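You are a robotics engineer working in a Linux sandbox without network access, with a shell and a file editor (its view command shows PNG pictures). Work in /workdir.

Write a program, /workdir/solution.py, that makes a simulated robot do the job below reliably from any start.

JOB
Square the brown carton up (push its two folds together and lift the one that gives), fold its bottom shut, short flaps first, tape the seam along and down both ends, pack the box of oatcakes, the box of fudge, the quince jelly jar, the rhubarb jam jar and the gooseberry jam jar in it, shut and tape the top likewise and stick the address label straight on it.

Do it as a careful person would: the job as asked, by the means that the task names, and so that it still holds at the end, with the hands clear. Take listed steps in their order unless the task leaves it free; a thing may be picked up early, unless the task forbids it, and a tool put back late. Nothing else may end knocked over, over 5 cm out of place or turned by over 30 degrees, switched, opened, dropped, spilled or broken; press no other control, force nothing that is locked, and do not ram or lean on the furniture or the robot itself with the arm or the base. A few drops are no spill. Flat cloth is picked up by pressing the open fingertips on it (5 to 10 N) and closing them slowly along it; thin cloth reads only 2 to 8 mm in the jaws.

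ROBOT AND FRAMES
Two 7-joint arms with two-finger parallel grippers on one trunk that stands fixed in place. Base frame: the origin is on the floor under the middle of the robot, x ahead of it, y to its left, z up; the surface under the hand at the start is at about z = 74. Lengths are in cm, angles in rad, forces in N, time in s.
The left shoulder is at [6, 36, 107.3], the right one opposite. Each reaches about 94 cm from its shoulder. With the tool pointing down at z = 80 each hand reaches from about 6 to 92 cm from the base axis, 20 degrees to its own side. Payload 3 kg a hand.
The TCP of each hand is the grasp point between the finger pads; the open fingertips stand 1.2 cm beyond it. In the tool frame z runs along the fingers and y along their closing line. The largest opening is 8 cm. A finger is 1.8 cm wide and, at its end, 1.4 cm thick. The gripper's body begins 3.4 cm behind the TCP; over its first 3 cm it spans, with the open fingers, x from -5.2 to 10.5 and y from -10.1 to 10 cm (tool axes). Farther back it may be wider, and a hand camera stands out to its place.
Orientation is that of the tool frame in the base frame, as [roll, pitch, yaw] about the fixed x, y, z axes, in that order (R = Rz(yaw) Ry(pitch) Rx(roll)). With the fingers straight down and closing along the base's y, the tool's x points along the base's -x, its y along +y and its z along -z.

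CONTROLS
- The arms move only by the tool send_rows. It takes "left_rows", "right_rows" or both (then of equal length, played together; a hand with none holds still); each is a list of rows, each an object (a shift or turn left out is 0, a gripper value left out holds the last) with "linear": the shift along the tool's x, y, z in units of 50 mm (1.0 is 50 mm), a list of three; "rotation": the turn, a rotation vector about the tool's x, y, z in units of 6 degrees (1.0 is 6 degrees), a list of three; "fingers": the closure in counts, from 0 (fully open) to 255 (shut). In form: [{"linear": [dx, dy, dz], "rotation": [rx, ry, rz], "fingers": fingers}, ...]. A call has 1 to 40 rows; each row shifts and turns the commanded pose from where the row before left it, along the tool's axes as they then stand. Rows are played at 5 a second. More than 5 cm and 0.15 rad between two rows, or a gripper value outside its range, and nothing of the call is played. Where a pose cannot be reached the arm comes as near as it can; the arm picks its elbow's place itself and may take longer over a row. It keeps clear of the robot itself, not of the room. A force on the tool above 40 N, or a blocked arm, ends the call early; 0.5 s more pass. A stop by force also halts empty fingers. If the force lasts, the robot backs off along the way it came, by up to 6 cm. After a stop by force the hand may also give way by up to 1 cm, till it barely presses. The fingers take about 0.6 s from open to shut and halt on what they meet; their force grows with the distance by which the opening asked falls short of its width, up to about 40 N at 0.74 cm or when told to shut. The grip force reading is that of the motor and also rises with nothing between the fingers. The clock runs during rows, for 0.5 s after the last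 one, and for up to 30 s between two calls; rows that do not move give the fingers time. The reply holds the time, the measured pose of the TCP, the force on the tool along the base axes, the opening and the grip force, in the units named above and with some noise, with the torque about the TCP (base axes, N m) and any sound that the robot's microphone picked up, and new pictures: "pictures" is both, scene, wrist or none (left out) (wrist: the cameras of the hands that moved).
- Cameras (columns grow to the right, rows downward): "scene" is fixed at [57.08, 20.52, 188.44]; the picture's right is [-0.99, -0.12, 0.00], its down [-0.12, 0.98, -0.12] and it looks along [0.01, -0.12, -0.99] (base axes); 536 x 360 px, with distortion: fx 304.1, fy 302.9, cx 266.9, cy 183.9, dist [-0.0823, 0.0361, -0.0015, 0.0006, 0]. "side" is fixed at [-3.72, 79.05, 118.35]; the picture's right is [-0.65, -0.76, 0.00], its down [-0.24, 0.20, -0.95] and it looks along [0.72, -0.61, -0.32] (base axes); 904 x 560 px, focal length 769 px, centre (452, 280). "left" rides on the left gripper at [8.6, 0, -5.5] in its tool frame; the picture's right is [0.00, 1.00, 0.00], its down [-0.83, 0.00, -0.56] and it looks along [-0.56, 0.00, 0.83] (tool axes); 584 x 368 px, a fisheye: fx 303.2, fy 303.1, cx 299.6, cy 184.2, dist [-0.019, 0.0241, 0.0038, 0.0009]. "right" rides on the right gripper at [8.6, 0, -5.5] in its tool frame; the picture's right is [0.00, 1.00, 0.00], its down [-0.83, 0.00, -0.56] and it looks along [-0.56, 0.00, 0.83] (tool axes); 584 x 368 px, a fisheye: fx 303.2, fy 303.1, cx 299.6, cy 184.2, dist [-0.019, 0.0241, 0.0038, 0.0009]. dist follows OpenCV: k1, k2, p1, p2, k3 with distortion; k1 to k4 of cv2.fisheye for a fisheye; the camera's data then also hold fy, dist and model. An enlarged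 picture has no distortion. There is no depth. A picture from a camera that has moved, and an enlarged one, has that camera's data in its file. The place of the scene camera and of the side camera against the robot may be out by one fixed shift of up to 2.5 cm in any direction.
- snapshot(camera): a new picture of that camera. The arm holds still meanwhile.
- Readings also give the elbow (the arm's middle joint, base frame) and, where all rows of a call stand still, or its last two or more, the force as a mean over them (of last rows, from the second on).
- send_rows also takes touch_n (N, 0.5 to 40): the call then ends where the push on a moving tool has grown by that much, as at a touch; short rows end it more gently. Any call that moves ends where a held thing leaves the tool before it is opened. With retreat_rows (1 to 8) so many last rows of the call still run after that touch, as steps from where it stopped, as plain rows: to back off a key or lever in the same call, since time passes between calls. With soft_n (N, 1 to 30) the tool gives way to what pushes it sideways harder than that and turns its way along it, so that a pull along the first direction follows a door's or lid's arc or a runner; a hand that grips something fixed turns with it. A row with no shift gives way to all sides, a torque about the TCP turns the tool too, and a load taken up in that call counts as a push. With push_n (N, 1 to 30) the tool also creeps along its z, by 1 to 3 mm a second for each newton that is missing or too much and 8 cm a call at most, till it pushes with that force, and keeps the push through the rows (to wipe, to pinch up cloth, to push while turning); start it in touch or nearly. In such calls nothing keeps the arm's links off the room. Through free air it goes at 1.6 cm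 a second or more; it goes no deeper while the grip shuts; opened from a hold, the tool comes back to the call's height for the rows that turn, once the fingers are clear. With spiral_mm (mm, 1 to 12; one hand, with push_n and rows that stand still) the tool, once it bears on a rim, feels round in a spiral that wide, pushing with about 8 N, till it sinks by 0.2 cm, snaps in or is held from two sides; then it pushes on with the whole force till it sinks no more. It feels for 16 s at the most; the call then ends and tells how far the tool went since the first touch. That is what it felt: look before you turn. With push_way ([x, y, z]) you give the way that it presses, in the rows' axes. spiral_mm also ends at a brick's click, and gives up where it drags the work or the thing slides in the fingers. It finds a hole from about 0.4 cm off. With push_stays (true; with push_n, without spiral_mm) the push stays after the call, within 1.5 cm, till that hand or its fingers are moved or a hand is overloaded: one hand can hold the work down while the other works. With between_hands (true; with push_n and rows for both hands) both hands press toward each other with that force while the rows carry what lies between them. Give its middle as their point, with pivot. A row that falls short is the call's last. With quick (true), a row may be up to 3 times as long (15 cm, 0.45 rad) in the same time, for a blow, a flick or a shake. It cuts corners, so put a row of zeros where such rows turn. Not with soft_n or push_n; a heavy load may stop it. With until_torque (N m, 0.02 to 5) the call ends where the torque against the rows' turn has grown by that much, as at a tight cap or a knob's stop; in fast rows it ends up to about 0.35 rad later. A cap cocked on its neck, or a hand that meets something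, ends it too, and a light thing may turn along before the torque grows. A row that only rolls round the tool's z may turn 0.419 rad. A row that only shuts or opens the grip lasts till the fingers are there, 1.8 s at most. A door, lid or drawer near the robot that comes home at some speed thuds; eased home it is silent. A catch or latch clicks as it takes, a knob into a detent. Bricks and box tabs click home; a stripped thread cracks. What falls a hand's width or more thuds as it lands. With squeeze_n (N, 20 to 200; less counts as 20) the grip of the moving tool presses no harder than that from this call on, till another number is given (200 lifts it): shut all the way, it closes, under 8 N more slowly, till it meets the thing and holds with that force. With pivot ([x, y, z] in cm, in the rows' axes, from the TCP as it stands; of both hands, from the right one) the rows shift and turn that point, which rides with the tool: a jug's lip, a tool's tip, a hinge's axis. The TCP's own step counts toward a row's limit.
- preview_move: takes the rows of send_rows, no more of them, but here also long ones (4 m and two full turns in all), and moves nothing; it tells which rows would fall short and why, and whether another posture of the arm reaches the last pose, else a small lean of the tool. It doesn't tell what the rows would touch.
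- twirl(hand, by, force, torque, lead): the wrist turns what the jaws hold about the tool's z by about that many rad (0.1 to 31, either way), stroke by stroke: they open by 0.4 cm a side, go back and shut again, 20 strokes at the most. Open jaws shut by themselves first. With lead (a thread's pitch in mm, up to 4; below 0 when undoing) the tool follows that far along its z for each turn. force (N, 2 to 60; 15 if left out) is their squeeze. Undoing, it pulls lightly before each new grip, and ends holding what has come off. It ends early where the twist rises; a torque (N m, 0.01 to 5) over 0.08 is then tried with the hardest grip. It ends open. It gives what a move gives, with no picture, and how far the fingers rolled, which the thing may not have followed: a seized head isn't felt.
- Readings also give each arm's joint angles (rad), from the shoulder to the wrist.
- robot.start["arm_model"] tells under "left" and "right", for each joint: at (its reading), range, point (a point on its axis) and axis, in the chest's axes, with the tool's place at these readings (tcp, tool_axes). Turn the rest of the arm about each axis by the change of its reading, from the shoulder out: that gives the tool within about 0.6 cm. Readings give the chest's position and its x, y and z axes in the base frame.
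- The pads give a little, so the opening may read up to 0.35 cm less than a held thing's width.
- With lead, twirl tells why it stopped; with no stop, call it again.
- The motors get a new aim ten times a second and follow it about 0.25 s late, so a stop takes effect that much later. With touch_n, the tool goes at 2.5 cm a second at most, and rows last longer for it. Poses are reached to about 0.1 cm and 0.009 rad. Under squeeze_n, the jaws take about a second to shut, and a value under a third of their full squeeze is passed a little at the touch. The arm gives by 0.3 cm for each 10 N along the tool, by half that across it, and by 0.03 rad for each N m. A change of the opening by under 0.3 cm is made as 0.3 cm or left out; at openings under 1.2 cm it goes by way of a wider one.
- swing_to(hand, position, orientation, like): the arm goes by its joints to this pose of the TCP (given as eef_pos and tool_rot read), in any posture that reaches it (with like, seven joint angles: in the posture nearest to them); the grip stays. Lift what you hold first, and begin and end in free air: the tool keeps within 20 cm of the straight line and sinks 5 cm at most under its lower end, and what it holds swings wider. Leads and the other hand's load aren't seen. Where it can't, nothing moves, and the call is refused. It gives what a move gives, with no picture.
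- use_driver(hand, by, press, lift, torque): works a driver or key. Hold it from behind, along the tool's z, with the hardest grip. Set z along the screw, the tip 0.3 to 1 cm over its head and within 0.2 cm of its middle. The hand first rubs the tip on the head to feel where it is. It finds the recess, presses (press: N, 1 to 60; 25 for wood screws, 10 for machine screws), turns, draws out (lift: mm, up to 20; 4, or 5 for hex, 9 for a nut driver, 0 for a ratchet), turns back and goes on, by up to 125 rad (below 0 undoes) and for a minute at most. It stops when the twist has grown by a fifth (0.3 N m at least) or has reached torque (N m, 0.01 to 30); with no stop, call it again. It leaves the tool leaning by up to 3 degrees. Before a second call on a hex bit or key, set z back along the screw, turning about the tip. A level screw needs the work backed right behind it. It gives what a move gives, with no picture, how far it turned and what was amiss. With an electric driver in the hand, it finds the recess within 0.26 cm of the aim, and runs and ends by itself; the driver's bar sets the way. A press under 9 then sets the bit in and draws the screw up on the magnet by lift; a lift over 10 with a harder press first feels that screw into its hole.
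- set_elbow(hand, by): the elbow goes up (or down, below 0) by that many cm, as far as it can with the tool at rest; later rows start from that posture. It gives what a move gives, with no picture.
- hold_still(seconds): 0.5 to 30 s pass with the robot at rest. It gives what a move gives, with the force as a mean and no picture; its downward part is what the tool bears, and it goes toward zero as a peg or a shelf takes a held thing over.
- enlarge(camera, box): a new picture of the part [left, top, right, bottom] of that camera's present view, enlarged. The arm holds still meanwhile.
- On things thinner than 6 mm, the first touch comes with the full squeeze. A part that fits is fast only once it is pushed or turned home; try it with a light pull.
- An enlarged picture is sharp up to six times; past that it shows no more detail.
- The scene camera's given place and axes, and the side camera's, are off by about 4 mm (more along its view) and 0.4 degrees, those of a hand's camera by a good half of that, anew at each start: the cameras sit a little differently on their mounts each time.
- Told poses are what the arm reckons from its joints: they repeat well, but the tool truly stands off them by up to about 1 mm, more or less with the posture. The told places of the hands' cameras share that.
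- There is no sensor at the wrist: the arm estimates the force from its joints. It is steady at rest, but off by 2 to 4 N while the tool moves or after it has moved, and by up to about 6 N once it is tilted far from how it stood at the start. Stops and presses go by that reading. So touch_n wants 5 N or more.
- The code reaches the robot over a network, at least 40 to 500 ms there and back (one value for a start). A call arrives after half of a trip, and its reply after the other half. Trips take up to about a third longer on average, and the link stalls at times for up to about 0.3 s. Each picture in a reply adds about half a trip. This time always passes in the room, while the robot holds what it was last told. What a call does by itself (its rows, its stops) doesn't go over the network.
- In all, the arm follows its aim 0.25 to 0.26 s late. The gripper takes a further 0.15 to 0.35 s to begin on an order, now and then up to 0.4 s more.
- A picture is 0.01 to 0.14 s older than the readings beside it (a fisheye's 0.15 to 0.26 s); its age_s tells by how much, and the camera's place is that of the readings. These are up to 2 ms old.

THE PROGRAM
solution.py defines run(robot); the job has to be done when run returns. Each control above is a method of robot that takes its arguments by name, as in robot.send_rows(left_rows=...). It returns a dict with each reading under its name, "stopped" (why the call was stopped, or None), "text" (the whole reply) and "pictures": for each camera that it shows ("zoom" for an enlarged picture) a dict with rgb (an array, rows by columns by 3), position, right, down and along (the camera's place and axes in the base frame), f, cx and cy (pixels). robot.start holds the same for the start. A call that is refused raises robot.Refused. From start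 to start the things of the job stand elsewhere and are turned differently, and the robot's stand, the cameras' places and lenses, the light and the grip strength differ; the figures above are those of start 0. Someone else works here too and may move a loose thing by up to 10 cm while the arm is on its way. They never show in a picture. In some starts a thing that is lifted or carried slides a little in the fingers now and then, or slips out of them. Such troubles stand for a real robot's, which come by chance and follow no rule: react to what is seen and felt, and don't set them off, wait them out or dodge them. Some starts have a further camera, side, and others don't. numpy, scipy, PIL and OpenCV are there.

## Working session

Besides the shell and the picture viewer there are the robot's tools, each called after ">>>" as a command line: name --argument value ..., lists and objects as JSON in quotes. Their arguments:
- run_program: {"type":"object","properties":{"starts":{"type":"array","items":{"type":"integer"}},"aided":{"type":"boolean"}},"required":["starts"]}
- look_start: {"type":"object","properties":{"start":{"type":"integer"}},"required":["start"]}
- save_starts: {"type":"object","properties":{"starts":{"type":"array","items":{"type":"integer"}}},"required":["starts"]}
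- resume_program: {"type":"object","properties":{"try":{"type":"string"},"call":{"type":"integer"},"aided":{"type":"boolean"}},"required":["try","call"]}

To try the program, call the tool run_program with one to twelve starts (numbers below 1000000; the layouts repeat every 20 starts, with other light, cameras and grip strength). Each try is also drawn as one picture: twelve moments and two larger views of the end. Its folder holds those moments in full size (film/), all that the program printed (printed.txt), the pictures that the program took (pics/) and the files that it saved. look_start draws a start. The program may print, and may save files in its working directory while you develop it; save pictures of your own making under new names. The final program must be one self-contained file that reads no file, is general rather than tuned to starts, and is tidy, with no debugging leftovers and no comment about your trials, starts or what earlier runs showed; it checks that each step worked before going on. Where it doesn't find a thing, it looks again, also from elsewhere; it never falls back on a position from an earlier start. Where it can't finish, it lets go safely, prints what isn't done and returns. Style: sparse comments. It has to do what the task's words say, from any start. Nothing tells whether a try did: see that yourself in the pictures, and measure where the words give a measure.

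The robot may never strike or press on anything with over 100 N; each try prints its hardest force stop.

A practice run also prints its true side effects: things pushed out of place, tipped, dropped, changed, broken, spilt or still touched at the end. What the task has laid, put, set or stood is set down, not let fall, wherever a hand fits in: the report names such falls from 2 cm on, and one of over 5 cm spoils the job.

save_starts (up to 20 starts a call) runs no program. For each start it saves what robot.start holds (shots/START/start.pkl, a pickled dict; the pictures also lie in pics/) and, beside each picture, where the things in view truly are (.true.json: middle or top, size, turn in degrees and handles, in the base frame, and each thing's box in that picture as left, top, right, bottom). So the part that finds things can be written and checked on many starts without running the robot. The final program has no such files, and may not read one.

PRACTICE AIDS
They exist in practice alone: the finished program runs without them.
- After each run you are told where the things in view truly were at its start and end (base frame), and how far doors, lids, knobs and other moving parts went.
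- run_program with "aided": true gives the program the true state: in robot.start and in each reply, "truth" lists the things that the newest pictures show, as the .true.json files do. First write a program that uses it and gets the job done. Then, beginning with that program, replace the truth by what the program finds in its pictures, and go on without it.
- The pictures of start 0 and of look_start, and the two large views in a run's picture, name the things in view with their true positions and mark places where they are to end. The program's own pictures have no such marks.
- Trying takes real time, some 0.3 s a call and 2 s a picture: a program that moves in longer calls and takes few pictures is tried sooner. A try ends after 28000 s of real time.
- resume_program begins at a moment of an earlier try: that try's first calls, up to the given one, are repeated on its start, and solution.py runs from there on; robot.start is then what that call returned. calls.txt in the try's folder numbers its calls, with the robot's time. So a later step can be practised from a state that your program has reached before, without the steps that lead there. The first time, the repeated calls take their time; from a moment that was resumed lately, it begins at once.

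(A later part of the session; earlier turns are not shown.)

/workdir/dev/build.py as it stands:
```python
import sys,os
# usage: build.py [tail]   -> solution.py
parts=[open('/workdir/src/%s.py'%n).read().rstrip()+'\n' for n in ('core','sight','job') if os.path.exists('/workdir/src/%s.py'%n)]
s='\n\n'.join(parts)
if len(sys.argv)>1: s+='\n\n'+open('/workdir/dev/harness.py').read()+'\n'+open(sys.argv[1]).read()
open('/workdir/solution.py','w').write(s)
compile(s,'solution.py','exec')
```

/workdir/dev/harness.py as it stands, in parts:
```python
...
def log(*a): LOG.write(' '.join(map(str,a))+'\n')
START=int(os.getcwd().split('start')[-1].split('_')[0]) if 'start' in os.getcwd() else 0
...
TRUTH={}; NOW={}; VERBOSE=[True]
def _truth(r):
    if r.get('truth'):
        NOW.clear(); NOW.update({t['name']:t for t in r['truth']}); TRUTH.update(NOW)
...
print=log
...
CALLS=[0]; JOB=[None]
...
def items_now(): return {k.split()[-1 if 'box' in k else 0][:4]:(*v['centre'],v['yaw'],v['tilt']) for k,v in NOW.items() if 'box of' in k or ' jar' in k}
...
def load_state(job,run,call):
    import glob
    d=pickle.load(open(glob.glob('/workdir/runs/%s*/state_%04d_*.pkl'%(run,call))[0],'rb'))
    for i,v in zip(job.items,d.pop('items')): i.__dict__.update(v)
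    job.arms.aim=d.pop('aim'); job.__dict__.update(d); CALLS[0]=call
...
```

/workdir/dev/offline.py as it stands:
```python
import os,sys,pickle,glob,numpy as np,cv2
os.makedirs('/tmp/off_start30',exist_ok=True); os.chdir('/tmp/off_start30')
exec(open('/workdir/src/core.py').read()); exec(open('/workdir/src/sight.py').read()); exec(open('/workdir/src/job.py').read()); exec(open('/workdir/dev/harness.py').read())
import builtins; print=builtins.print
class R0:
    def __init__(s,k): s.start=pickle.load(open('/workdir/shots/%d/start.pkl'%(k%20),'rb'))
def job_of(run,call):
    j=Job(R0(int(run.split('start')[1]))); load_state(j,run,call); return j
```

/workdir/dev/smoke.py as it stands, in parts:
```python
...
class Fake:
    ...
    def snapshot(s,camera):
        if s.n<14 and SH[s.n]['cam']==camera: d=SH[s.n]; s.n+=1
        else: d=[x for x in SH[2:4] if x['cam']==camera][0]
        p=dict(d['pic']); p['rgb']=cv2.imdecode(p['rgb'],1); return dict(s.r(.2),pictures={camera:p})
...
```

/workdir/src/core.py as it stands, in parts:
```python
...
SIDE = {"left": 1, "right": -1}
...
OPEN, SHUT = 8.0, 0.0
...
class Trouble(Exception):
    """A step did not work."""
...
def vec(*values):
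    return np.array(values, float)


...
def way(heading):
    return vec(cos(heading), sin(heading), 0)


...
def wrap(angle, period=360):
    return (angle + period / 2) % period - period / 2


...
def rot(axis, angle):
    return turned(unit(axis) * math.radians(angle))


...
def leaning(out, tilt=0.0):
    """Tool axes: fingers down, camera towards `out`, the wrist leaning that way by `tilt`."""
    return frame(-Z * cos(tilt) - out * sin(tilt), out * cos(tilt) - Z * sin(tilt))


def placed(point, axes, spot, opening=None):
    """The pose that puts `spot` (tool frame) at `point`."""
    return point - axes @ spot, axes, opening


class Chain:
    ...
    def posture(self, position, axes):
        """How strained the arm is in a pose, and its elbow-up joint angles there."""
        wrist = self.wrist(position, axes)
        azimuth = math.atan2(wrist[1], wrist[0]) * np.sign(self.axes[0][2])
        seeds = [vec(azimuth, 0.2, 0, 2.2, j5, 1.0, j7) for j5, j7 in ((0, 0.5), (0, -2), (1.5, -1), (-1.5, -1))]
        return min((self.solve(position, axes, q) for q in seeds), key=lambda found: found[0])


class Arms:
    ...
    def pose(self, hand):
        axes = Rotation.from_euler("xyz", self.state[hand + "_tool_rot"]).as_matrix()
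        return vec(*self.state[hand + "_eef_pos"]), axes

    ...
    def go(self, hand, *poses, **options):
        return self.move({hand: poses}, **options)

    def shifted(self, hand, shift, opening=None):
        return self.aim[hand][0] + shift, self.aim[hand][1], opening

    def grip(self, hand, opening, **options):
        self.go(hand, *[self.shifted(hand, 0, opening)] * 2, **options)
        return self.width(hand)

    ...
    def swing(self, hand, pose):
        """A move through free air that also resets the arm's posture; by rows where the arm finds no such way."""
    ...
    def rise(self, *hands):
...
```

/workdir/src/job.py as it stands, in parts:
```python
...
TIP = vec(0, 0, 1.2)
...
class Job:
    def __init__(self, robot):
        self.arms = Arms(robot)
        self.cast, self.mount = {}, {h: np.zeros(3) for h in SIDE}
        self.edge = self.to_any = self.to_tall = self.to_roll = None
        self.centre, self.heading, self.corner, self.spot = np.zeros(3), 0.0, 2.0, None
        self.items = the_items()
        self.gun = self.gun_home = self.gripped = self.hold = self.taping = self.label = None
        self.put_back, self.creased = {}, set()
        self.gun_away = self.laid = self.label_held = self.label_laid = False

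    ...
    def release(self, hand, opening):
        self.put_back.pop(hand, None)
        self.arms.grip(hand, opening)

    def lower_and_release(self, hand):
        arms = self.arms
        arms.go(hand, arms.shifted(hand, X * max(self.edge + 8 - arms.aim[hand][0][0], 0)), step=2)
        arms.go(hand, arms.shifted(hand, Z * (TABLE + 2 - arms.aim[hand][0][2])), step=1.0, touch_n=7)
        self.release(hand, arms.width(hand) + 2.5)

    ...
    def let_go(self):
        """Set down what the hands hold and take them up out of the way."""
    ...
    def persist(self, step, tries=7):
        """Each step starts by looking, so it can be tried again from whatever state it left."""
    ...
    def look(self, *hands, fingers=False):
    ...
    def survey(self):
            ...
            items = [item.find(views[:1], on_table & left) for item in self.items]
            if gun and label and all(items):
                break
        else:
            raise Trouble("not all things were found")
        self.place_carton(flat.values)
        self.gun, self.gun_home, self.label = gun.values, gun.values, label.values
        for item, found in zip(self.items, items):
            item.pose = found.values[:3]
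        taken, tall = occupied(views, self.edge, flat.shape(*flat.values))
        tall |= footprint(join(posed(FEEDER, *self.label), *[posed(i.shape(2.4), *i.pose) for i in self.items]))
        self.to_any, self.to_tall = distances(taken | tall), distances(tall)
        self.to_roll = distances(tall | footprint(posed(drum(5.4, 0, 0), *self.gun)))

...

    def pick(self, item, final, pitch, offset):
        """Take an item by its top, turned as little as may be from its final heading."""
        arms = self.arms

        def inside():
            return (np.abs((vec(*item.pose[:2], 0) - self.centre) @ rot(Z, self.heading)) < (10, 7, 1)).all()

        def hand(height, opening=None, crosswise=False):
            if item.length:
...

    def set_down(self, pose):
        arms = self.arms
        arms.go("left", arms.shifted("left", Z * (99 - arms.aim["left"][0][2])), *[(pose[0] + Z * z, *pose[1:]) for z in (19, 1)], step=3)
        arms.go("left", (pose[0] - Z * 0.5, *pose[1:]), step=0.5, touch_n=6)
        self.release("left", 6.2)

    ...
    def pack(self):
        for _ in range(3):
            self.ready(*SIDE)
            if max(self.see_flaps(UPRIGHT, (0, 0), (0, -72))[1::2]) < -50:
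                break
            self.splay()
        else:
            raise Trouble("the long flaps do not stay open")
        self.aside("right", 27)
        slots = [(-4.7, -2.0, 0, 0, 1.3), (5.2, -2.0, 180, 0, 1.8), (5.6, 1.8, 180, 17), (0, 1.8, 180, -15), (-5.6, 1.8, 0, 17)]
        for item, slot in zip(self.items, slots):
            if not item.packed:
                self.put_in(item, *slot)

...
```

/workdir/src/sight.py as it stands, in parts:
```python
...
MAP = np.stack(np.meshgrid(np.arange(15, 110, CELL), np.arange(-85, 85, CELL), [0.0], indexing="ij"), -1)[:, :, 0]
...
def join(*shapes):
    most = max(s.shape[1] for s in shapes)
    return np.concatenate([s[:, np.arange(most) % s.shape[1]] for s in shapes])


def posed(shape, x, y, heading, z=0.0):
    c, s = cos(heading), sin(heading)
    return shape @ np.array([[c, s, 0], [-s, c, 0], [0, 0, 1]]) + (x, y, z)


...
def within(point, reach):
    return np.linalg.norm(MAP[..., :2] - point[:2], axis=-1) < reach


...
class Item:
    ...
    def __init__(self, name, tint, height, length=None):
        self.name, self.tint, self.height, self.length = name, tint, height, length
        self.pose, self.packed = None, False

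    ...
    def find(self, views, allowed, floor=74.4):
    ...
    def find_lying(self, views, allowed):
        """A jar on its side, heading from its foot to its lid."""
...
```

View /tmp/m.png

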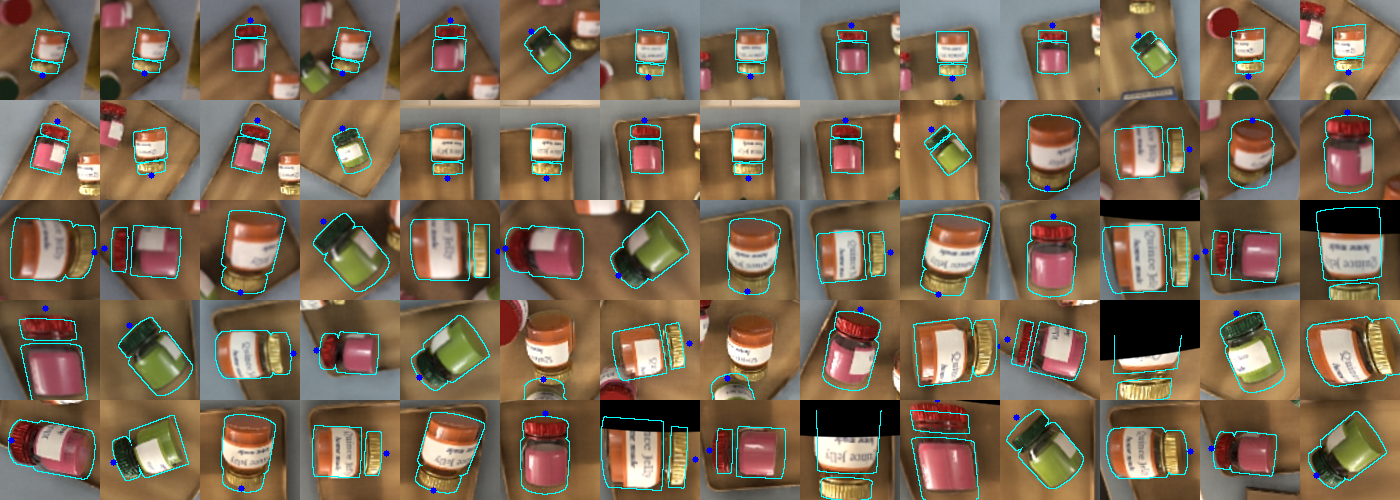

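```bash
cd /workdir && sed -n 497,690p src/job.py
```

```text
    @staticmethod
    def gun_grip(pose, height=0.0, opening=None):
        return posed(GUN_GRIP, *pose, TABLE + height), leaning(-way(pose[2])), opening

    def gun_axes(self, lean):
        """Nose down, the handle leaning towards the robot."""
        return rot(self.left, -lean) @ np.column_stack([-Z, self.along, -self.left])

    def holding(self, roller, axes, hold=None):
        """The hand's pose for a pose of the gun; the hold is the hand's pose on the gun."""
        point, hand = hold or self.hold
        return placed(roller, axes @ hand, hand.T @ (GUN_ROLLER - point))

    def gun_arc(self, pose, first, last):
        """The hand's way from the lying gun to the hanging one. A weak grip lets it sag, so its nose starts on the table."""
        flat = rot(Z, pose[2])
        turn, twist = rotvec(self.gun_axes(10) @ flat.T), rotvec(last[1] @ first[1].T)
        poses = []
        for share in np.linspace(0, 1, 17):
            axes, part = turned(turn * share) @ flat, min(share * 3, 1)
            height = np.interp(share, [0.5, 1], [0.2, 4]) - ((GUN_NOSE - GUN_ROLLER) @ axes[2]).min()
            roller = posed(GUN_ROLLER * (1, 1, 0) + vec(-6.5 - np.clip(pose[0] - 65, 0, 6), 6, 0) * share, *pose, TABLE + height)
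            poses.append(self.holding(roller, axes, (first[0] + (last[0] - first[0]) * part, turned(twist * part) @ first[1])))
        return poses

    def see_hold(self):
        """Compare the handle in the fingers with how it sat when it was gripped. False if it has slid too far to work with."""
        end, pivot = handle_in_grip(*self.look("right", fingers=True))
        hand = leaning(-X, pivot - self.gripped[1])
        slide = leaning(-X) @ self.gripped[0] - hand @ end
        self.hold = GUN_GRIP + slide * (np.linalg.norm(slide) > 0.25), hand
        return -16 < pivot - self.gripped[1] < 5 and np.linalg.norm(slide) < 1.3

    def take_gun(self):
        arms = self.arms
        self.gun_away = True
        for offset in ((3, 0, 0), (8, 5, 0), (-2, -4, 20)):
            arms.swing("right", self.gun_grip(self.gun + offset, 28))
            found = find_gun(self.look("right"), within(self.gun, 20))
            if not found:
                continue
            self.gun = found.values
            if self.gripped is None:
                self.gun_home = self.gun
            arms.go("right", self.gun_grip(self.gun, 5, 4.8))
            if not arms.go("right", self.gun_grip(self.gun, 0, 4.8), step=1.0, touch_n=10) and 1.8 < arms.grip("right", SHUT) < 2.6:
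                self.gripped = handle_in_grip(*self.look("right", fingers=True))
                self.hold = GUN_GRIP, leaning(-X, -6)
                self.put_back["right"] = self.return_gun
                arms.go("right", *self.gun_arc(self.gun, (GUN_GRIP, leaning(-X)), self.hold))
                return
            arms.grip("right", 4.8)
            arms.go("right", arms.shifted("right", Z * 26, OPEN))
        raise Trouble("the tape gun could not be taken")

    def return_gun(self):
        arms = self.arms
        self.see_hold()
        arc = self.gun_arc(self.gun_home, (self.hold[0], leaning(-X)), self.hold)[::-1]
        above = vec(*arc[0][0][:2], max(arms.aim["right"][0][2], arc[0][0][2]))
        arms.go("right", (above, *arc[0][1:]), *arc[:-1])
        arms.go("right", arc[-1], step=0.3, touch_n=6)
        self.release("right", 4.8)
        arms.go("right", arms.shifted("right", Z * 26, OPEN))
        self.gun, self.gun_away = self.gun_home, False

    def skyline(self, level):
        """How high things stand on the map. The leaflet leans back from its front edge."""
        feeder = footprint(posed(FEEDER, *self.label), 0.5)
        goods = (self.to_tall < 0.7) & (MAP[..., 1] > self.spot[1])
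        leaflet = (self.to_any < 0.7) & (MAP[..., 0] > self.edge + 30) & (distances(feeder) > 3) & ~within(self.gun_home, 14)
        leaflet = np.minimum(np.cumsum(np.maximum.accumulate(leaflet, 0), 0), 27)
        carton = footprint(posed(block((-10.4, -7.4, 0), (10.4, 7.4, 0)), *self.centre[:2], self.heading), 0.5)
        return TABLE + np.max([7.6 * (feeder | goods), leaflet, (level + 5 - TABLE) * carton], 0)

    def clear_axes(self, points, choices, skyline, least=0.2):
        """Of the choices (cost, tool axes), the cheapest that is clear of everything and within reach at the points, or None."""
        chain = self.arms.chains["right"]

        def reached(axes):
            return np.linalg.norm(chain.wrist(points[0], axes)) < REACH and np.linalg.norm(chain.wrist(points[0] - axes[:, 2] * 9, axes)[:2]) > 26
        choices = [(cost, axes, headroom(points, axes, skyline)) for cost, axes in choices if reached(axes)]
        choices = sorted(((cost - min(gap, 0), axes) for cost, axes, gap in choices if gap > least), key=lambda c: c[0])[:20]
        strains = [chain.posture(points[0], axes)[0] for _, axes in choices]
        return min(((cost + s, axes) for (cost, axes), s in zip(choices, strains) if s < 3), key=lambda c: c[0], default=(0, None))[1]

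    def drag_gun(self, origin, gun, skyline):
        """Press on the roll and slide the gun to where the hand has room around its handle. On edge, it is tipped over."""
        arms = self.arms
        roll, end, body = origin + gun[:, 2] * 2.9, origin + gun @ HANDLE_END, origin + GUN_BODY @ gun.T
        free = skyline < TABLE + 1
        room = distances(~free) - distances(free)
        shifts = np.array([(x, y, 0) for x in range(-26, 16, 2) for y in range(-24, 25, 2)], float)
        if abs(gun[2, 2]) < 0.5:
            shifts = shifts[(np.abs(shifts @ gun[:, 2]) > 7) & (np.linalg.norm(shifts, axis=1) < 11)]
        hand = end + posed(rectangle(-4, 4, -10, 10), 0, 0, heading_of(gun))
        gaps = [lookup(room, shifts[:, None] + hand).min(1), lookup(room, shifts[:, None] + body).min(1), roll[0] + shifts[:, 0] - self.edge - 7]
        gaps += [lookup(room, shifts[:, None] * t + body).min(1) + 2 for t in (0.3, 0.6)]
        shift = shifts[np.argmax(-np.exp(-np.array(gaps) / 2).sum(0) - 0.015 * np.linalg.norm(shifts, axis=1))]
        top = roll + Z * min(2.9 / max(abs(gun[2, 2]), 0.1), 5.4) + TIP
        choices = [((abs(tilt) + abs(lean)) / 20, leaning(way(heading), tilt) @ rot(X, lean))
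                   for heading, tilt, lean in product(range(90, 361, 30), (0, 12, -12, 24, -24, 36), (0, 15, -15))]
        axes = self.clear_axes([top + shift * t for t in (0, 0.5, 1)], choices, skyline, -5)
        if axes is None:
            raise Trouble("the tape gun lies where the hand cannot get at it")
        arms.swing("right", (vec(*top[:2], 106), axes))
        arms.go("right", (top + Z * 3, axes, SHUT))
        arms.go("right", (top - Z * 2, axes, SHUT), step=0.3, touch_n=7)
        arms.go("right", arms.shifted("right", -Z * 0.25), step=0.2)
        arms.go("right", arms.shifted("right", shift), step=0.5, touch_n=20)
        arms.go("right", arms.shifted("right", Z * 22))

    def rehang_gun(self, origin, gun, skyline):
        """Lifted by its end, the gun swings nose down between the pads and can be laid down any way round."""
        arms = self.arms
        flat, nose = abs(gun[2, 2]) > 0.7, way(heading_of(gun))
        closing = gun[:, 1 if flat else 2]
        point = np.maximum(origin + gun @ HANDLE_END, (0, -99, TABLE + 1.8))
        choices = [(abs(pitch) / 60 + (abs(twist) + abs(roll)) / 20,
                    frame(sign * closing, -Z)[:, [1, 2, 0]] @ rot(Y, pitch) @ rot(Z, twist) @ rot(X, roll))
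                   for sign, pitch, twist, roll in product((1, -1), range(-30, 31, 15), (0, -12, 12), (0, -12, 12))]
        axes = self.clear_axes([point], choices, skyline)
        if axes is None:
            return self.drag_gun(origin, gun, skyline)
        back = point - axes[:, 2] * 9
        arms.swing("right", (vec(*back[:2], 106), axes))
        arms.go("right", (back + Z * 4, axes, 6.5), (back, axes, 6.5))
        arms.go("right", (point, axes, 6.5), step=1.0, touch_n=8)
        if not 1.7 < arms.grip("right", SHUT, squeeze_n=20) < 4.2:
            arms.go("right", arms.shifted("right", 0, 6.5), (back, axes, 6.5), squeeze_n=200)
            raise Trouble("the tape gun's handle was missed")
        self.put_back["right"] = lambda: self.lower_and_release("right")
        down = leaning(nose * np.sign(axes[:, 0] @ nose))
        slant = rot(np.cross(nose, Z), 26) @ down
        top = vec(*(point + nose * 22)[:2], TABLE + 32)
        twist = rotvec(slant @ axes.T)
        arms.go("right", *[(point + (top - point) * (1 - cos(a), 1 - cos(a), sin(a)), turned(twist * a / 90) @ axes, None)
                           for a in range(6, 91, 6)], (top, down, None), step=2)

        ahead, left = way(self.gun_home[2]), way(self.gun_home[2] + 90)
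        rest = posed(HANDLE_END + Y, *self.gun_home, TABLE)
        start, end = 235 + wrap(heading_of(down) - 235), self.gun_home[2] + (180 if down[:, 1] @ closing > 0 else 360)
        over = vec(*(rest + ahead * 18)[:2], top[2])
        corner = vec(top[0], over[1], top[2])
        path = np.r_[np.linspace(top, corner, 10), np.linspace(corner, over, 10)]
        path[:, 2] += min((lookup(cv2.dilate(skyline, np.ones((21, 21))), path) - TABLE).max(), 6.5)
        arms.go("right", *[(p, leaning(way(h)), None) for p, h in zip(path, np.linspace(start, end, len(path)))], step=2.5)

        def lay(angle, pitch):
            reach = 29 * (1 - sin(angle)) - np.interp(angle, [35, 75], [8, 0])
            height = (29 + np.interp(angle, [10, 60], [0.8, 0])) * cos(angle) + 3 * sin(angle) + np.interp(angle, [60, 90], [0, 1.4])
            return vec(*(rest + ahead * reach)[:2], TABLE + height), rot(left, -pitch) @ leaning(way(end)), None
        last = 90 if flat else 72
        arms.go("right", (lay(8, 0)[0] + Z * 2, *lay(8, 28)[1:]), *[lay(a, np.interp(a, [25, 70], [28, 0])) for a in np.linspace(8, last, 14)], step=1.5)
        if not flat:
            arms.go("right", (vec(*(rest - left * 2.5)[:2], TABLE + 8.5), rot(ahead, 58) @ leaning(way(end)), None))
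        self.release("right", OPEN)
        arms.go("right", arms.shifted("right", -arms.aim["right"][1][:, 2] * 5), arms.shifted("right", Z * 24), squeeze_n=200)

    def locate_gun(self, level):
        arms = self.arms
        self.ready(*SIDE)
        with suppress(Trouble):
            self.see_flaps(level, (90, 90), (55, 45))
        self.aside("left", 34)
        for x, y, tilt in ((19, -24, -15), (26, -8, -15), (10, -34, -15), (30, -38, 15)):
            arms.swing("right", (vec(self.edge + x, y, 118), leaning(-X, tilt)))
            arms.grip("right", OPEN, squeeze_n=200)
            views = self.look("right")
            found = find_fallen_gun(views, (MAP[..., 0] > self.edge) & (MAP[..., 1] < self.centre[1] + 12))
            if not found:
                continue
            middle = vec(*found.values[:2], 106) - way(found.values[2]) * 4
            for heading in (180, 270):
                arms.swing("right", (np.minimum(middle + way(heading) * 8, (82, 99, 106)), leaning(way(heading))))
                views += self.look("right")
            found = find_fallen_gun(views, within(middle, 14))
            if found:
                return fallen_gun(*found.values)
        raise Trouble("the tape gun was not found")

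    def fetch_gun(self, level):
        """Bring the gun back to its place from wherever it has fallen."""
        for _ in range(6):
            origin, gun = self.locate_gun(level)
            pose, skyline = vec(*origin[:2], heading_of(gun)), self.skyline(level)
            grip, axes, _ = self.gun_grip(pose + Y * 0.6)
            if gun[2, 2] > 0.96 and np.abs((pose - self.gun_home) * (1, 1, 0.25)).max() < 4 and headroom([grip], axes, skyline) > 0:
                self.gun, self.gun_away = pose, False
                return
            self.rehang_gun(origin, gun, skyline)
        raise Trouble("the tape gun does not lie in its place")
```

```bash
cd /workdir && cat > /tmp/k.py <<'E'
exec(open('/workdir/dev/offline.py').read())
j=job_of('080_start101',152); ch=j.arms.chains['left']
print('set down, lean -65'); print(list(range(0,360,30)))
for p in ((40,50),(44,34),(55,38),(65,30),(76,38)):
    for z in (78,92): print(p,z,' '.join('%5.1f'%min(ch.posture(vec(*p,z),leaning(way(h),-65))[0],99) for h in range(0,360,30)))
print('pick pitch 15')
for p in ((40,50),(44,34),(55,38),(65,30),(76,38)):
    for pitch in (20,0): print(p,pitch,' '.join('%5.1f'%min(ch.posture(vec(*p,76.7),leaning(way(h),pitch))[0],99) for h in range(0,360,30)))
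E
python3 /tmp/k.py 2>&1 | tail -25; grep -n "skyline\|clear_axes" src/job.py | cut -c1-140
```

```text
set down, lean -65
[0, 30, 60, 90, 120, 150, 180, 210, 240, 270, 300, 330]
(40, 50) 78   0.1   0.3   0.1   0.0   0.0   0.0   0.0   0.0   0.0   0.0   0.0   0.0
(40, 50) 92   0.2   2.8   0.1   0.1   0.0   0.0   0.0   0.0   0.0   0.0   0.0   0.1
(44, 34) 78   0.3   0.1   0.0   0.0   0.0   0.0   0.0   0.0   0.0   0.0   0.0   0.1
(44, 34) 92  16.0   0.1   0.1   0.0   0.0   0.0   0.0   0.0   0.0   0.0   0.1   0.2
(55, 38) 78  11.9   0.1   0.0   0.0   0.0   0.0   0.0   0.0   0.0   0.0   0.0   0.1
(55, 38) 92  18.3   0.1   0.0   0.0   0.0   0.0   0.0   0.0   0.0   0.0   0.0   0.1
(65, 30) 78  11.4   0.0   0.0   0.0   0.0   5.9  10.5   0.1   0.0   0.0   0.0   0.1
(65, 30) 92   2.7   0.0   0.0   0.0   0.0   1.8   8.6   0.0   0.0   0.0   0.0   0.1
(76, 38) 78  18.9   0.0   0.0   0.0  13.2  36.0  44.0  35.6  15.4   0.0   0.0   0.0
(76, 38) 92   0.2   0.0   0.0   0.0   6.7  31.7  41.3  32.5   9.2   0.0   0.0   0.0
pick pitch 15
(40, 50) 20   0.1   0.1   0.0   0.0   0.0   0.0   0.1   0.1   0.1   0.1   0.1   0.1
(40, 50) 0   0.1   0.1   0.1   0.1   0.1   0.1   0.1   0.1   0.1   0.1   0.1   0.1
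(44, 34) 20   0.1   0.0   0.0   0.0   0.0   0.1   0.1   0.1   0.1   0.1   0.1   0.1
(44, 34) 0   0.1   0.0   0.0   0.0   0.0   0.0   0.0   0.0   0.1   0.1   0.1   0.1
(55, 38) 20   0.0   0.0   0.0   0.0   0.0   0.0   0.0   0.0   0.1   0.1   0.2   0.1
(55, 38) 0   0.0   0.0   0.0   0.0   0.0   0.0   0.0   0.0   0.0   0.0   0.1   0.1
(65, 30) 20   0.0   0.0   0.0   0.0   0.0   0.0   0.0   0.0   0.1   0.1   0.2   0.1
(65, 30) 0   0.0   0.0   0.0   0.0   0.0   0.0   0.0   0.0   0.0   0.0   0.1   0.1
(76, 38) 20   0.1   0.0   0.0   0.0   0.0   0.0   0.0   0.0   0.0   0.1   0.2   0.1
(76, 38) 0   0.0   0.0   0.0   0.0   0.0   0.0   0.0   0.0   0.0   0.0   0.1   0.1
29:def headroom(points, axes, skyline):
32:    return (hand[..., 2] - lookup(skyline, hand)).min()
564:    def skyline(self, level):
573:    def clear_axes(self, points, choices, skyline, least=0.2):
579:        choices = [(cost, axes, headroom(points, axes, skyline)) for cost, axes in choices if reached(axes)]
584:    def drag_gun(self, origin, gun, skyline):
588:        free = skyline < TABLE + 1
600:        axes = self.clear_axes([top + shift * t for t in (0, 0.5, 1)], choices, skyline, -5)
610:    def rehang_gun(self, origin, gun, skyline):
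619:        axes = self.clear_axes([point], choices, skyline)
621:            return self.drag_gun(origin, gun, skyline)
643:        path[:, 2] += min((lookup(cv2.dilate(skyline, np.ones((21, 21))), path) - TABLE).max(), 6.5)
683:            pose, skyline = vec(*origin[:2], heading_of(gun)), self.skyline(level)
685:            if gun[2, 2] > 0.96 and np.abs((pose - self.gun_home) * (1, 1, 0.25)).max() < 4 and headroom([grip], axes, skyline) > 0:
688:            self.rehang_gun(origin, gun, skyline)
```

```bash
cd /workdir && python3 - <<'E'
p='src/job.py'; s=open(p).read()
a=s.index('    def pick(self, item, final'); b=s.index('    def set_down(self, pose):')
s=s[:a]+'''    def inside(self, item):
        return (np.abs((vec(*item.pose[:2], 0) - self.centre) @ rot(Z, self.heading)) < (10, 7, 1)).all()

    def search(self, item):
        """Look from high up for an item that is not where it was."""
        allowed = within(item.pose, 35) & (MAP[..., 0] > self.edge) & (MAP[..., 1] > self.centre[1] - 10)
        for x, y, tilt in ((19, 28, -15), (8, 40, -15), (14, self.centre[1], 0), (30, 24, 5)):
            self.arms.swing("left", (vec(self.edge + x, y, 118), leaning(-X, tilt)))
            views = self.look("left")
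            found = item.find(views, allowed)
            if found:
                return found
            found = not item.length and item.find_lying(views, allowed)
            if found:
                item.pose, item.toppled = found.values, True
                raise Trouble(f"the {item.name} has toppled")
        raise Trouble(f"the {item.name} was not found")

    def pick(self, item, final, pitch, offset):
        """Take an item by its top, turned as little as may be from its final heading."""
        arms = self.arms

        def hand(height, opening=None, crosswise=False):
            if item.length:
                middle = final if self.inside(item) else min(max(final, 80), 170)
                towards = middle + wrap(item.pose[2] - middle, 180)
                towards += math.copysign(90, 130 - towards) * crosswise
            elif self.inside(item):
                towards = final
            elif np.linalg.norm(item.pose[:2] - (6, 36)) > 68:
                towards = 160 if pitch > 0 else 30
            else:
                towards = min(max(final, 40), 200)
            tip = max(74.4 + item.height + height, (79.5 + 0.035 * abs(pitch)) * self.inside(item))
            return placed(vec(*item.pose[:2], tip) + way(towards) * offset, leaning(way(towards), pitch), TIP, opening)
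        for attempt in range(3):
            # Glare may hide an end of a box, so it is seen from the side first.
            arms.swing("left", hand(21, crosswise=bool(item.length)))
            arms.grip("left", OPEN, squeeze_n=200)
            views = self.look("left", fingers=True)
            found = item.find(views, within(item.pose, 15))
            item.pose = (found or self.search(item)).values[:3]
            if not found:
                arms.swing("left", hand(21))
            arms.go("left", hand(18), hand(5))
            closer = item.find(views * bool(item.length) + self.look("left", fingers=True), within(item.pose, 3))
            if closer:
                item.pose = closer.values[:3]
            if closer or attempt:
                arms.go("left", hand(1.5, 6.2), step=2)
                low = hand(-min(item.height - 4.35, 1.45))
                if not arms.go("left", low, step=1.0, touch_n=8) and 3.6 < arms.grip("left", SHUT, squeeze_n=20) < 4.9:
                    self.put_back["left"] = lambda: self.set_down(low)
                    return
                arms.grip("left", 6.2)
            arms.go("left", hand(20))
        raise Trouble(f"the {item.name} could not be taken")

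    def stand_up(self, jar):
        """Take a toppled jar by its middle and turn it so far that it settles on its foot, on the emptied tray."""
        arms, views = self.arms, []
        jar.toppled, jar.packed = False, self.inside(jar)
        if jar.packed:
            return
        for turn in (90, 0):
            arms.swing("left", (vec(*jar.pose[:2], 102), leaning(way(jar.pose[2] + turn))))
            arms.grip("left", OPEN, squeeze_n=200)
            views += self.look("left")
        found = jar.find_lying(views, within(jar.pose, 6))
        if not found or jar.find(views, within(jar.pose, 6)):
            return
        jar.pose = found.values
        middle, axes = posed(X * 0.3, *jar.pose, 76.9), leaning(way(jar.pose[2]), 15)
        arms.swing("left", (middle + Z * 24, axes))
        arms.go("left", (middle + Z * 5, axes, 7))
        arms.go("left", (middle, axes, 7), step=1.0, touch_n=8)
        if not 4.2 < arms.grip("left", SHUT, squeeze_n=20) < 5.2:
            arms.grip("left", 7)
            raise Trouble(f"the {jar.name} was missed")
        self.put_back["left"] = lambda: self.set_down((middle, axes, None))
        arms.go("left", arms.shifted("left", Z * 25), step=3)
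        jar.pose, slant = self.tray, leaning(way(315), -65)
        arms.swing("left", (self.tray + Z * 102, slant))
        arms.go("left", (self.tray + Z * 80, slant, None), step=3)
        arms.go("left", (self.tray + Z * 77.6, slant, None), step=0.4, touch_n=6)
        self.release("left", 7.5)
        arms.go("left", arms.shifted("left", -slant[:, 2] * 5), step=1.5)
        arms.rise("left")

'''+s[b:]
s=s.replace('''        for item, slot in zip(self.items, slots):
            if not item.packed:
''','''        for item, slot in sorted(zip(self.items, slots), key=lambda pair: pair[0].toppled):
            if item.toppled:
                self.stand_up(item)
            if not item.packed:
''')
s=s.replace('''            item.pose = found.values[:3]
        taken, tall''','''            item.pose = found.values[:3]
        self.tray = np.mean([item.pose for item in self.items], 0) * (1, 1, 0)
        taken, tall''')
s=s.replace('self.edge = self.to_any = self.to_tall','self.edge = self.tray = self.to_any = self.to_tall')
open(p,'w').write(s)
p='src/sight.py'; s=open(p).read()
s=s.replace('self.pose, self.packed = None, False','self.pose, self.packed, self.toppled = None, False, False')
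open(p,'w').write(s)
E
tail -22 dev/harness.py; grep -n "^#41[0-9]\|^#40[0-9]\|RETRY" runs/078_start51/log.txt | cut -c1-190 | head -24; ls runs/078_start51/state*
```

```text
View.stripe=stripe_logged
_bare=Job.taped
def bare_logged(self,*a):
    del STRIPES[:]; r=_bare(self,*a)
    log('tape',r,np.round(STRIPES[:6],2),np.round(np.reshape(STRIPES[6:],(12,-1)).max(1).min(),2) if STRIPES else ''); return r
Job.taped=bare_logged
HULL=np.concatenate([block((-19,-3.75,1.15),(-5.8,-1.65,4.65))[0],drum(5.4,0,5.3)[0],drum(1.3,0,5.4,10.45,-6.1)[0],drum(1.3,5.3,5.8)[0]])
def true_gun(t):
    from scipy.optimize import least_squares
    c=vec(*t['centre']); d=c-t['handles'][0]
    def res(v):
        R=turned(v); low=(c+(HULL-(-3.7,-1,2.9))@R.T)[:,2].min()-TABLE
        return np.r_[R@(9.4,1.6,0)-d,(math.degrees(math.acos(np.clip(R[2,2],-1,1)))-t['tilt'])*.2,wrap(math.degrees(math.atan2(R[1,0],R[0,0]))-t['yaw'])*.1,low*(.3 if low<0 else .03)]
    best=min((least_squares(res,rotvec(rot(Z,t['yaw'])@rot(Y,p)@rot(X,r))) for r in (3,60,90,120,177,-60,-90,-120) for p in (-15,15)),key=lambda r:r.cost)
    R=turned(best.x); return c-R@(-3.7,-1,2.9),R
def gun_text(o,R): return 'gun %s head %.0f slope %.0f roll %.0f'%(np.round(o,1),math.degrees(math.atan2(R[1,0],R[0,0])),math.degrees(math.asin(R[2,0])),math.degrees(math.atan2(R[2,1],R[2,2])))
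_locate=Job.locate_gun
def locate_logged(self,level):
    TRUTH.pop('red tape gun',None); o,R=_locate(self,level); t=TRUTH.get('red tape gun'); x=''
    if t: ot,Rt=true_gun(t); x='TRUE '+gun_text(ot,Rt)+' ERR end %.1f roll %.1f'%(np.linalg.norm(o-ot+(R-Rt)@HANDLE_END),np.linalg.norm(o-ot+(R-Rt)@(0,0,2.9)))
    log('GUNPOSE',gun_text(o,R),x); return o,R
Job.locate_gun=locate_logged
124:RETRY Trouble('the flaps sprang open') [('seal', 1444), ('shut', 1150), ('check_shut', 1155)] [141 0.009 0.05]
140:RETRY Trouble('stopped in row 10 (right hand): the held thing left the tool; the commanded pose is now the measured one') [('seal', 1445), ('take_gun', 1210)] [159 0.009 0.02] [138 0.000
230:RETRY Trouble('stopped in row 21 (right hand): the held thing left the tool; the commanded pose is now the measured one') [('seal', 1446), ('tape', 1421), ('withdraw', 1391), ('return_gu
360:#402 pick:1538 t=734 L[ 47.5  42.3 102.8] F[1 0 1] w8.00 | [48.9, 15.7, 79.0] 2.0/90 bt=-69 Bw=92 ft=-70
361:#403 pick:1539 t=736
362:#405 pick:1545 t=738 L[47.4 42.5 86.8] F[2 0 2] w8.00 | [48.9, 15.7, 79.0] 2.0/90 bt=-69 ft=-70 lw=88
363:#407 pick:1549 t=739 L[47.4 42.4 83.3] F[0 1 1] w6.18
364:#408 pick:1551 t=741 L[47.5 42.4 80.3] F[-1  1  1] w6.18 | [48.9, 15.7, 79.0] 2.0/90 bt=-69 ft=-70 lw=88 rw=88
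365:#409 pick:1551 t=743 L[47.5 42.4 80.3] F[-1  0  1] w3.97
366:#410 put_in:1573 t=745 L[47.4 42.4 99.2] F[0 0 1] w2.35 | [48.9, 15.7, 79.0] 2.0/90 bt=-69 Bw=92 ft=-70 heard: thud stopped in row 7 (left hand): the held thing left the tool; the comman
367:RETRY Trouble('stopped in row 7 (left hand): the held thing left the tool; the commanded pose is now the measured one') [('pack', 1612), ('put_logged', 1808), ('put_in', 1573)] [193 0.00
368:#411 holds:751 t=748 L[47.4 42.4 99.2] F[0 0 1] w0.00
369:#412 holds:751 t=750
370:#413 let_go:768 t=752 L[ 48.6  43.4 106. ] F[1 0 0] w0.00
371:#414 ready:732 t=754 L[ 48.9  21.4 114. ] F[1 2 0] w0.00 | [48.9, 15.7, 79.0] 2.0/90 bt=-69 Bw=92 ft=-70 lw=88
372:#415 ready:732 t=756 R[ 49.4  -4.6 114. ] F[ 0 -1 -1] w0.00 | [48.9, 15.7, 79.0] 2.0/90 bt=-69 Bw=92 ft=-70 lw=88 rw=88
374:#418 aside:735 t=758 R[ 50.  -18.8 112. ] F[ 1 -1  0] w0.00 | [48.9, 15.7, 79.0] 2.0/90 bt=-69 ft=-70 lw=88 rw=88
375:#419 pick:1538 t=761 L[ 47.5  42.4 102.7] F[1 0 1] w0.00 | [48.9, 15.7, 79.0] 2.0/90 bt=-69 Bw=92 ft=-70
383:RETRY Trouble('the gooseberry jam jar could not be taken') [('pack', 1612), ('put_logged', 1808), ('put_in', 1572), ('pick', 1556)] [537 0.003 0.11] [16 0.000 0.00] [9 0.000 0.01]
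397:RETRY Trouble('the gooseberry jam jar could not be taken') [('pack', 1612), ('put_logged', 1808), ('put_in', 1572), ('pick', 1556)] [530 0.004 0.11] [15 0.000 0.06] [8 0.000 0.00]
411:RETRY Trouble('the gooseberry jam jar could not be taken') [('pack', 1612), ('put_logged', 1808), ('put_in', 1572), ('pick', 1556)] [530 0.003 0.10] [16 0.000 0.07] [10 0.000 0.01]
425:RETRY Trouble('the gooseberry jam jar could not be taken') [('pack', 1612), ('put_logged', 1808), ('put_in', 1572), ('pick', 1556)] [537 0.003 0.10] [18 0.001 0.00] [8 0.000 0.01]
439:RETRY Trouble('the gooseberry jam jar could not be taken') [('pack', 1612), ('put_logged', 1808), ('put_in', 1572), ('pick', 1556)] [536 0.003 0.10] [14 0.001 0.00]
runs/078_start51/state_0000_0.pkl
runs/078_start51/state_0008_1.pkl
runs/078_start51/state_0016_2.pkl
runs/078_start51/state_0070_3.pkl
runs/078_start51/state_0090_4.pkl
runs/078_start51/state_0276_5.pkl
runs/078_start51/state_0306_6.pkl
```

```bash
cd /workdir && cat > /tmp/t.py <<'E'
def trial(robot):
    job=JOB[0]=Job(robot); arms=job.arms
    if START==51:
        load_state(job,'078_start51',306); CALLS[0]=413; arms.aim={h:arms.pose(h) for h in SIDE}
        job.tray=np.mean([i.pose for i in job.items],0)*(1,1,0)
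        for i in job.items[:4]: i.packed=True
        job.corner=90; job.persist(job.pack); log('DONE',items_now()); return
    run='080_start%d'%START
    load_state(job,run,16); job.tray=np.mean([i.pose for i in job.items[:2]],0)*(1,1,0)
    load_state(job,run,[int(f.split('_')[-2]) for f in os.listdir('/workdir/runs/'+run) if 'lying' in f][0]); arms.aim={h:arms.pose(h) for h in SIDE}
    flat=job.centre.copy()
    def state(item,tag):
        _truth(robot._r.snapshot(camera='scene')); CALLS[0]+=1; t=TRUTH[item.name]; log('LAND',tag,item.name,t['centre'],t['yaw'],t['tilt'],'believed',item.pose)
    for k,item in enumerate(job.items[:1:-1]):
        for n in range(4):
            try:
                if item.toppled: state(item,'lying'); job.stand_up(item); state(item,'stood')
                job.pick(item,180,0,0); arms.go('left',arms.shifted('left',Z*12),step=3)
                arms.go('left',(vec(flat[0]+6*k-6,flat[1]+11,95),leaning(Y),None)); job.lower_and_release('left'); arms.rise('left'); break
            except Trouble as e: job.let_go()
E
python3 dev/build.py /tmp/t.py; ls runs/080_*/state*lying*
```

```text
runs/080_start101/state_0152_lying.pkl
runs/080_start106/state_0158_lying.pkl
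runs/080_start112/state_0155_lying.pkl
runs/080_start117/state_0152_lying.pkl
```

>>> resume_program --try "runs/078_start51" --call 413 --aided true

```text
start 51: the program ran to its end; ended at 841 s after 50 calls; force stops 0; side effects: none; picture: runs/081_start51/film.png
truly, at the start (base frame, cm): brown carton middle [52.3, 15.9, 74.2], turned -98.0 degrees; box of oatcakes middle [47.3, 53.1, 77.4], turned 13.0 degrees; brown carton inside top [48.2, 16.5, 81.3], turned -98.0 degrees; box of fudge middle [56.1, 46.1, 77.1], turned 13.0 degrees; quince jelly jar middle [49.4, 33.5, 77.5], turned 13.0 degrees; rhubarb jam jar middle [57.9, 36.6, 77.5], turned 13.0 degrees; gooseberry jam jar middle [47.3, 42.3, 77.5], turned 13.0 degrees; address label middle [53.1, -35.6, 81.5], turned -75.0 degrees; carton leaflet middle [78.1, 10.3, 87.3], turned -95.0 degrees; brown carton back top flap middle [58.6, 0.9, 75.1], turned to 0.0 degrees (shut 90.0, open 0.0); brown carton back wall middle [50.3, 2.1, 75.1], turned to 178.0 degrees (shut 90.0, open 0.0); brown carton front top flap middle [60.6, 14.7, 74.2], turned to 0.0 degrees (shut 90.0, open 0.0); brown carton left top flap middle [60.7, 17.8, 74.8], turned to 0.0 degrees (shut 90.0, open 0.0); red tape gun middle [53.2, -19.6, 76.9], turned 0.0 degrees; preserves tray middle [51.5, 43.8, 74.5], turned 13.0 degrees; brown carton left wall middle [52.8, 18.9, 74.8], turned to 2.0 degrees (shut 90.0, open 0.0)
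truly, at the end (base frame, cm): brown carton middle [48.9, 15.7, 79.0], turned 2.0 degrees; box of oatcakes middle [44.8, 3.7, 77.7], turned -2.0 degrees; brown carton inside top [49.1, 8.5, 74.8], turned 2.0 degrees; box of fudge middle [54.7, 4.2, 77.5], turned 101.0 degrees; quince jelly jar middle [54.5, 10.3, 77.8], turned 13.0 degrees; rhubarb jam jar middle [48.9, 10.2, 77.5], turned 13.0 degrees; gooseberry jam jar middle [43.8, 10.2, 77.8], turned 173.0 degrees; address label middle [53.1, -35.6, 81.5], turned -75.0 degrees; brown carton left top flap middle [39.1, 8.2, 87.0], turned to 0.1 degrees (shut 90.0, open 0.0); brown carton front top flap middle [48.8, 19.0, 85.0], turned to -69.8 degrees (shut 90.0, open 0.0); brown carton back top flap middle [49.8, -2.0, 85.1], turned to -69.1 degrees (shut 90.0, open 0.0); brown carton right top flap middle [59.5, 8.8, 87.0], turned to -0.0 degrees (shut 90.0, open 0.0); brown carton left wall middle [39.1, 8.2, 79.0], turned to 88.4 degrees (shut 90.0, open 0.0); brown carton back wall middle [49.7, 1.3, 79.0], turned to 91.6 degrees (shut 90.0, open 0.0); brown carton left bottom flap middle [42.7, 8.4, 74.5], turned to 89.8 degrees (shut 90.0, open 0.0); brown carton right wall middle [59.5, 8.8, 79.0], turned to 88.4 degrees (shut 90.0, open 0.0)
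truly, parts that move: brown carton back top flap turns from 90 (shut) to 0 (open) degrees: 0 at the start, -135.9 to 5.1 on the way, -69.1 at the end; brown carton back wall turns from 90 (shut) to 0 (open) degrees: 178 at the start, 45 to 178 on the way, 91.6 at the end; brown carton front top flap turns from 90 (shut) to 0 (open) degrees: 0 at the start, -137.1 to 3 on the way, -69.8 at the end; brown carton left top flap turns from 90 (shut) to 0 (open) degrees: 0 at the start, 0 to 0.3 on the way, 0.1 at the end; brown carton left wall turns from 90 (shut) to 0 (open) degrees: 2 at the start, 2 to 135 on the way, 88.4 at the end; brown carton back bottom flap turns from 90 (shut) to 0 (open) degrees: 0 at the start, -1.7 to 90.3 on the way, 90.1 at the end; brown carton left bottom flap turns from 90 (shut) to 0 (open) degrees: 0 at the start, 0 to 102.5 on the way, 89.8 at the end; brown carton front bottom flap turns from 90 (shut) to 0 (open) degrees: 0 at the start, -1.1 to 90.3 on the way, 90.1 at the end
```

>>> resume_program --try "runs/080_start101" --call 152 --aided true

```text
start 101: the program ran to its end; ended at 474 s after 114 calls; force stops 1, the hardest at 40 N; side effects: parcel fudge was dropped, not set down; parcel oatcakes was dropped, not set down; picture: runs/082_start101/film.png
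truly, at the start (base frame, cm): brown carton middle [45.9, 12.6, 74.2], turned -91.0 degrees; box of oatcakes middle [54.0, 37.0, 77.4], turned -143.0 degrees; brown carton inside top [41.7, 12.7, 81.3], turned -91.0 degrees; box of fudge middle [43.1, 39.8, 77.1], turned -143.0 degrees; quince jelly jar middle [44.2, 54.1, 77.5], turned -143.0 degrees; rhubarb jam jar middle [37.6, 47.9, 77.5], turned -143.0 degrees; gooseberry jam jar middle [49.6, 46.9, 77.5], turned -143.0 degrees; address label middle [49.3, -38.8, 81.5], turned -99.0 degrees; brown carton back top flap middle [53.9, -1.6, 75.1], turned to 0.0 degrees (shut 90.0, open 0.0); brown carton back wall middle [45.5, -1.4, 75.1], turned to 178.0 degrees (shut 90.0, open 0.0); brown carton front top flap middle [54.2, 12.4, 74.2], turned to 0.0 degrees (shut 90.0, open 0.0); brown carton left top flap middle [53.9, 15.4, 74.8], turned to 0.0 degrees (shut 90.0, open 0.0); brown carton left wall middle [45.9, 15.6, 74.8], turned to 2.0 degrees (shut 90.0, open 0.0); brown carton back bottom flap middle [37.1, -1.1, 75.1], turned to 0.0 degrees (shut 90.0, open 0.0); brown carton right bottom flap middle [37.4, -4.2, 74.4], turned to -0.0 degrees (shut 90.0, open 0.0); carton leaflet middle [75.7, 7.0, 87.3], turned -91.0 degrees
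truly, at the end (base frame, cm): brown carton middle [45.9, 12.6, 74.2], turned -92.0 degrees; box of oatcakes middle [41.4, 4.1, 78.2], turned -90.0 degrees; brown carton inside top [41.7, 12.7, 81.3], turned -92.0 degrees; box of fudge middle [49.3, 3.7, 78.0], turned 179.0 degrees; quince jelly jar middle [51.5, 16.4, 78.0], turned 81.0 degrees; rhubarb jam jar middle [44.6, 16.6, 78.0], turned -64.0 degrees; gooseberry jam jar middle [38.6, 16.7, 78.0], turned -97.0 degrees; address label middle [49.3, -38.8, 81.5], turned -99.0 degrees; red tape gun middle [47.5, -24.3, 76.9], turned 0.0 degrees; brown carton left top flap middle [54.0, 15.4, 74.8], turned to 0.4 degrees (shut 90.0, open 0.0); brown carton left wall middle [46.0, 15.6, 74.8], turned to 2.0 degrees (shut 90.0, open 0.0); brown carton front top flap middle [54.3, 12.4, 74.2], turned to 0.0 degrees (shut 90.0, open 0.0); label feeder middle [51.9, -39.2, 77.7], turned -99.0 degrees; brown carton left bottom flap middle [38.0, 15.8, 74.8], turned to 0.4 degrees (shut 90.0, open 0.0); carton leaflet middle [75.7, 7.0, 87.3], turned -91.0 degrees; brown carton front bottom flap middle [37.5, 12.8, 74.2], turned to 0.0 degrees (shut 90.0, open 0.0)
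truly, parts that move: brown carton back top flap turns from 90 (shut) to 0 (open) degrees: 0 at the start, 0 to 0.2 on the way, 0.2 at the end; brown carton back wall turns from 90 (shut) to 0 (open) degrees: 178 at the start, 178 to 178 on the way, 178 at the end; brown carton front top flap turns from 90 (shut) to 0 (open) degrees: 0 at the start, 0 to 0 on the way, 0 at the end; brown carton left top flap turns from 90 (shut) to 0 (open) degrees: 0 at the start, 0 to 0.4 on the way, 0.4 at the end; brown carton left wall turns from 90 (shut) to 0 (open) degrees: 2 at the start, 2 to 2 on the way, 2 at the end; brown carton back bottom flap turns from 90 (shut) to 0 (open) degrees: 0 at the start, 0 to 0 on the way, 0 at the end; brown carton right bottom flap turns from 90 (shut) to 0 (open) degrees: -0 at the start, -0 to -0 on the way, 0 at the end; brown carton left bottom flap turns from 90 (shut) to 0 (open) degrees: 0 at the start, 0 to 0.4 on the way, 0.4 at the end
```

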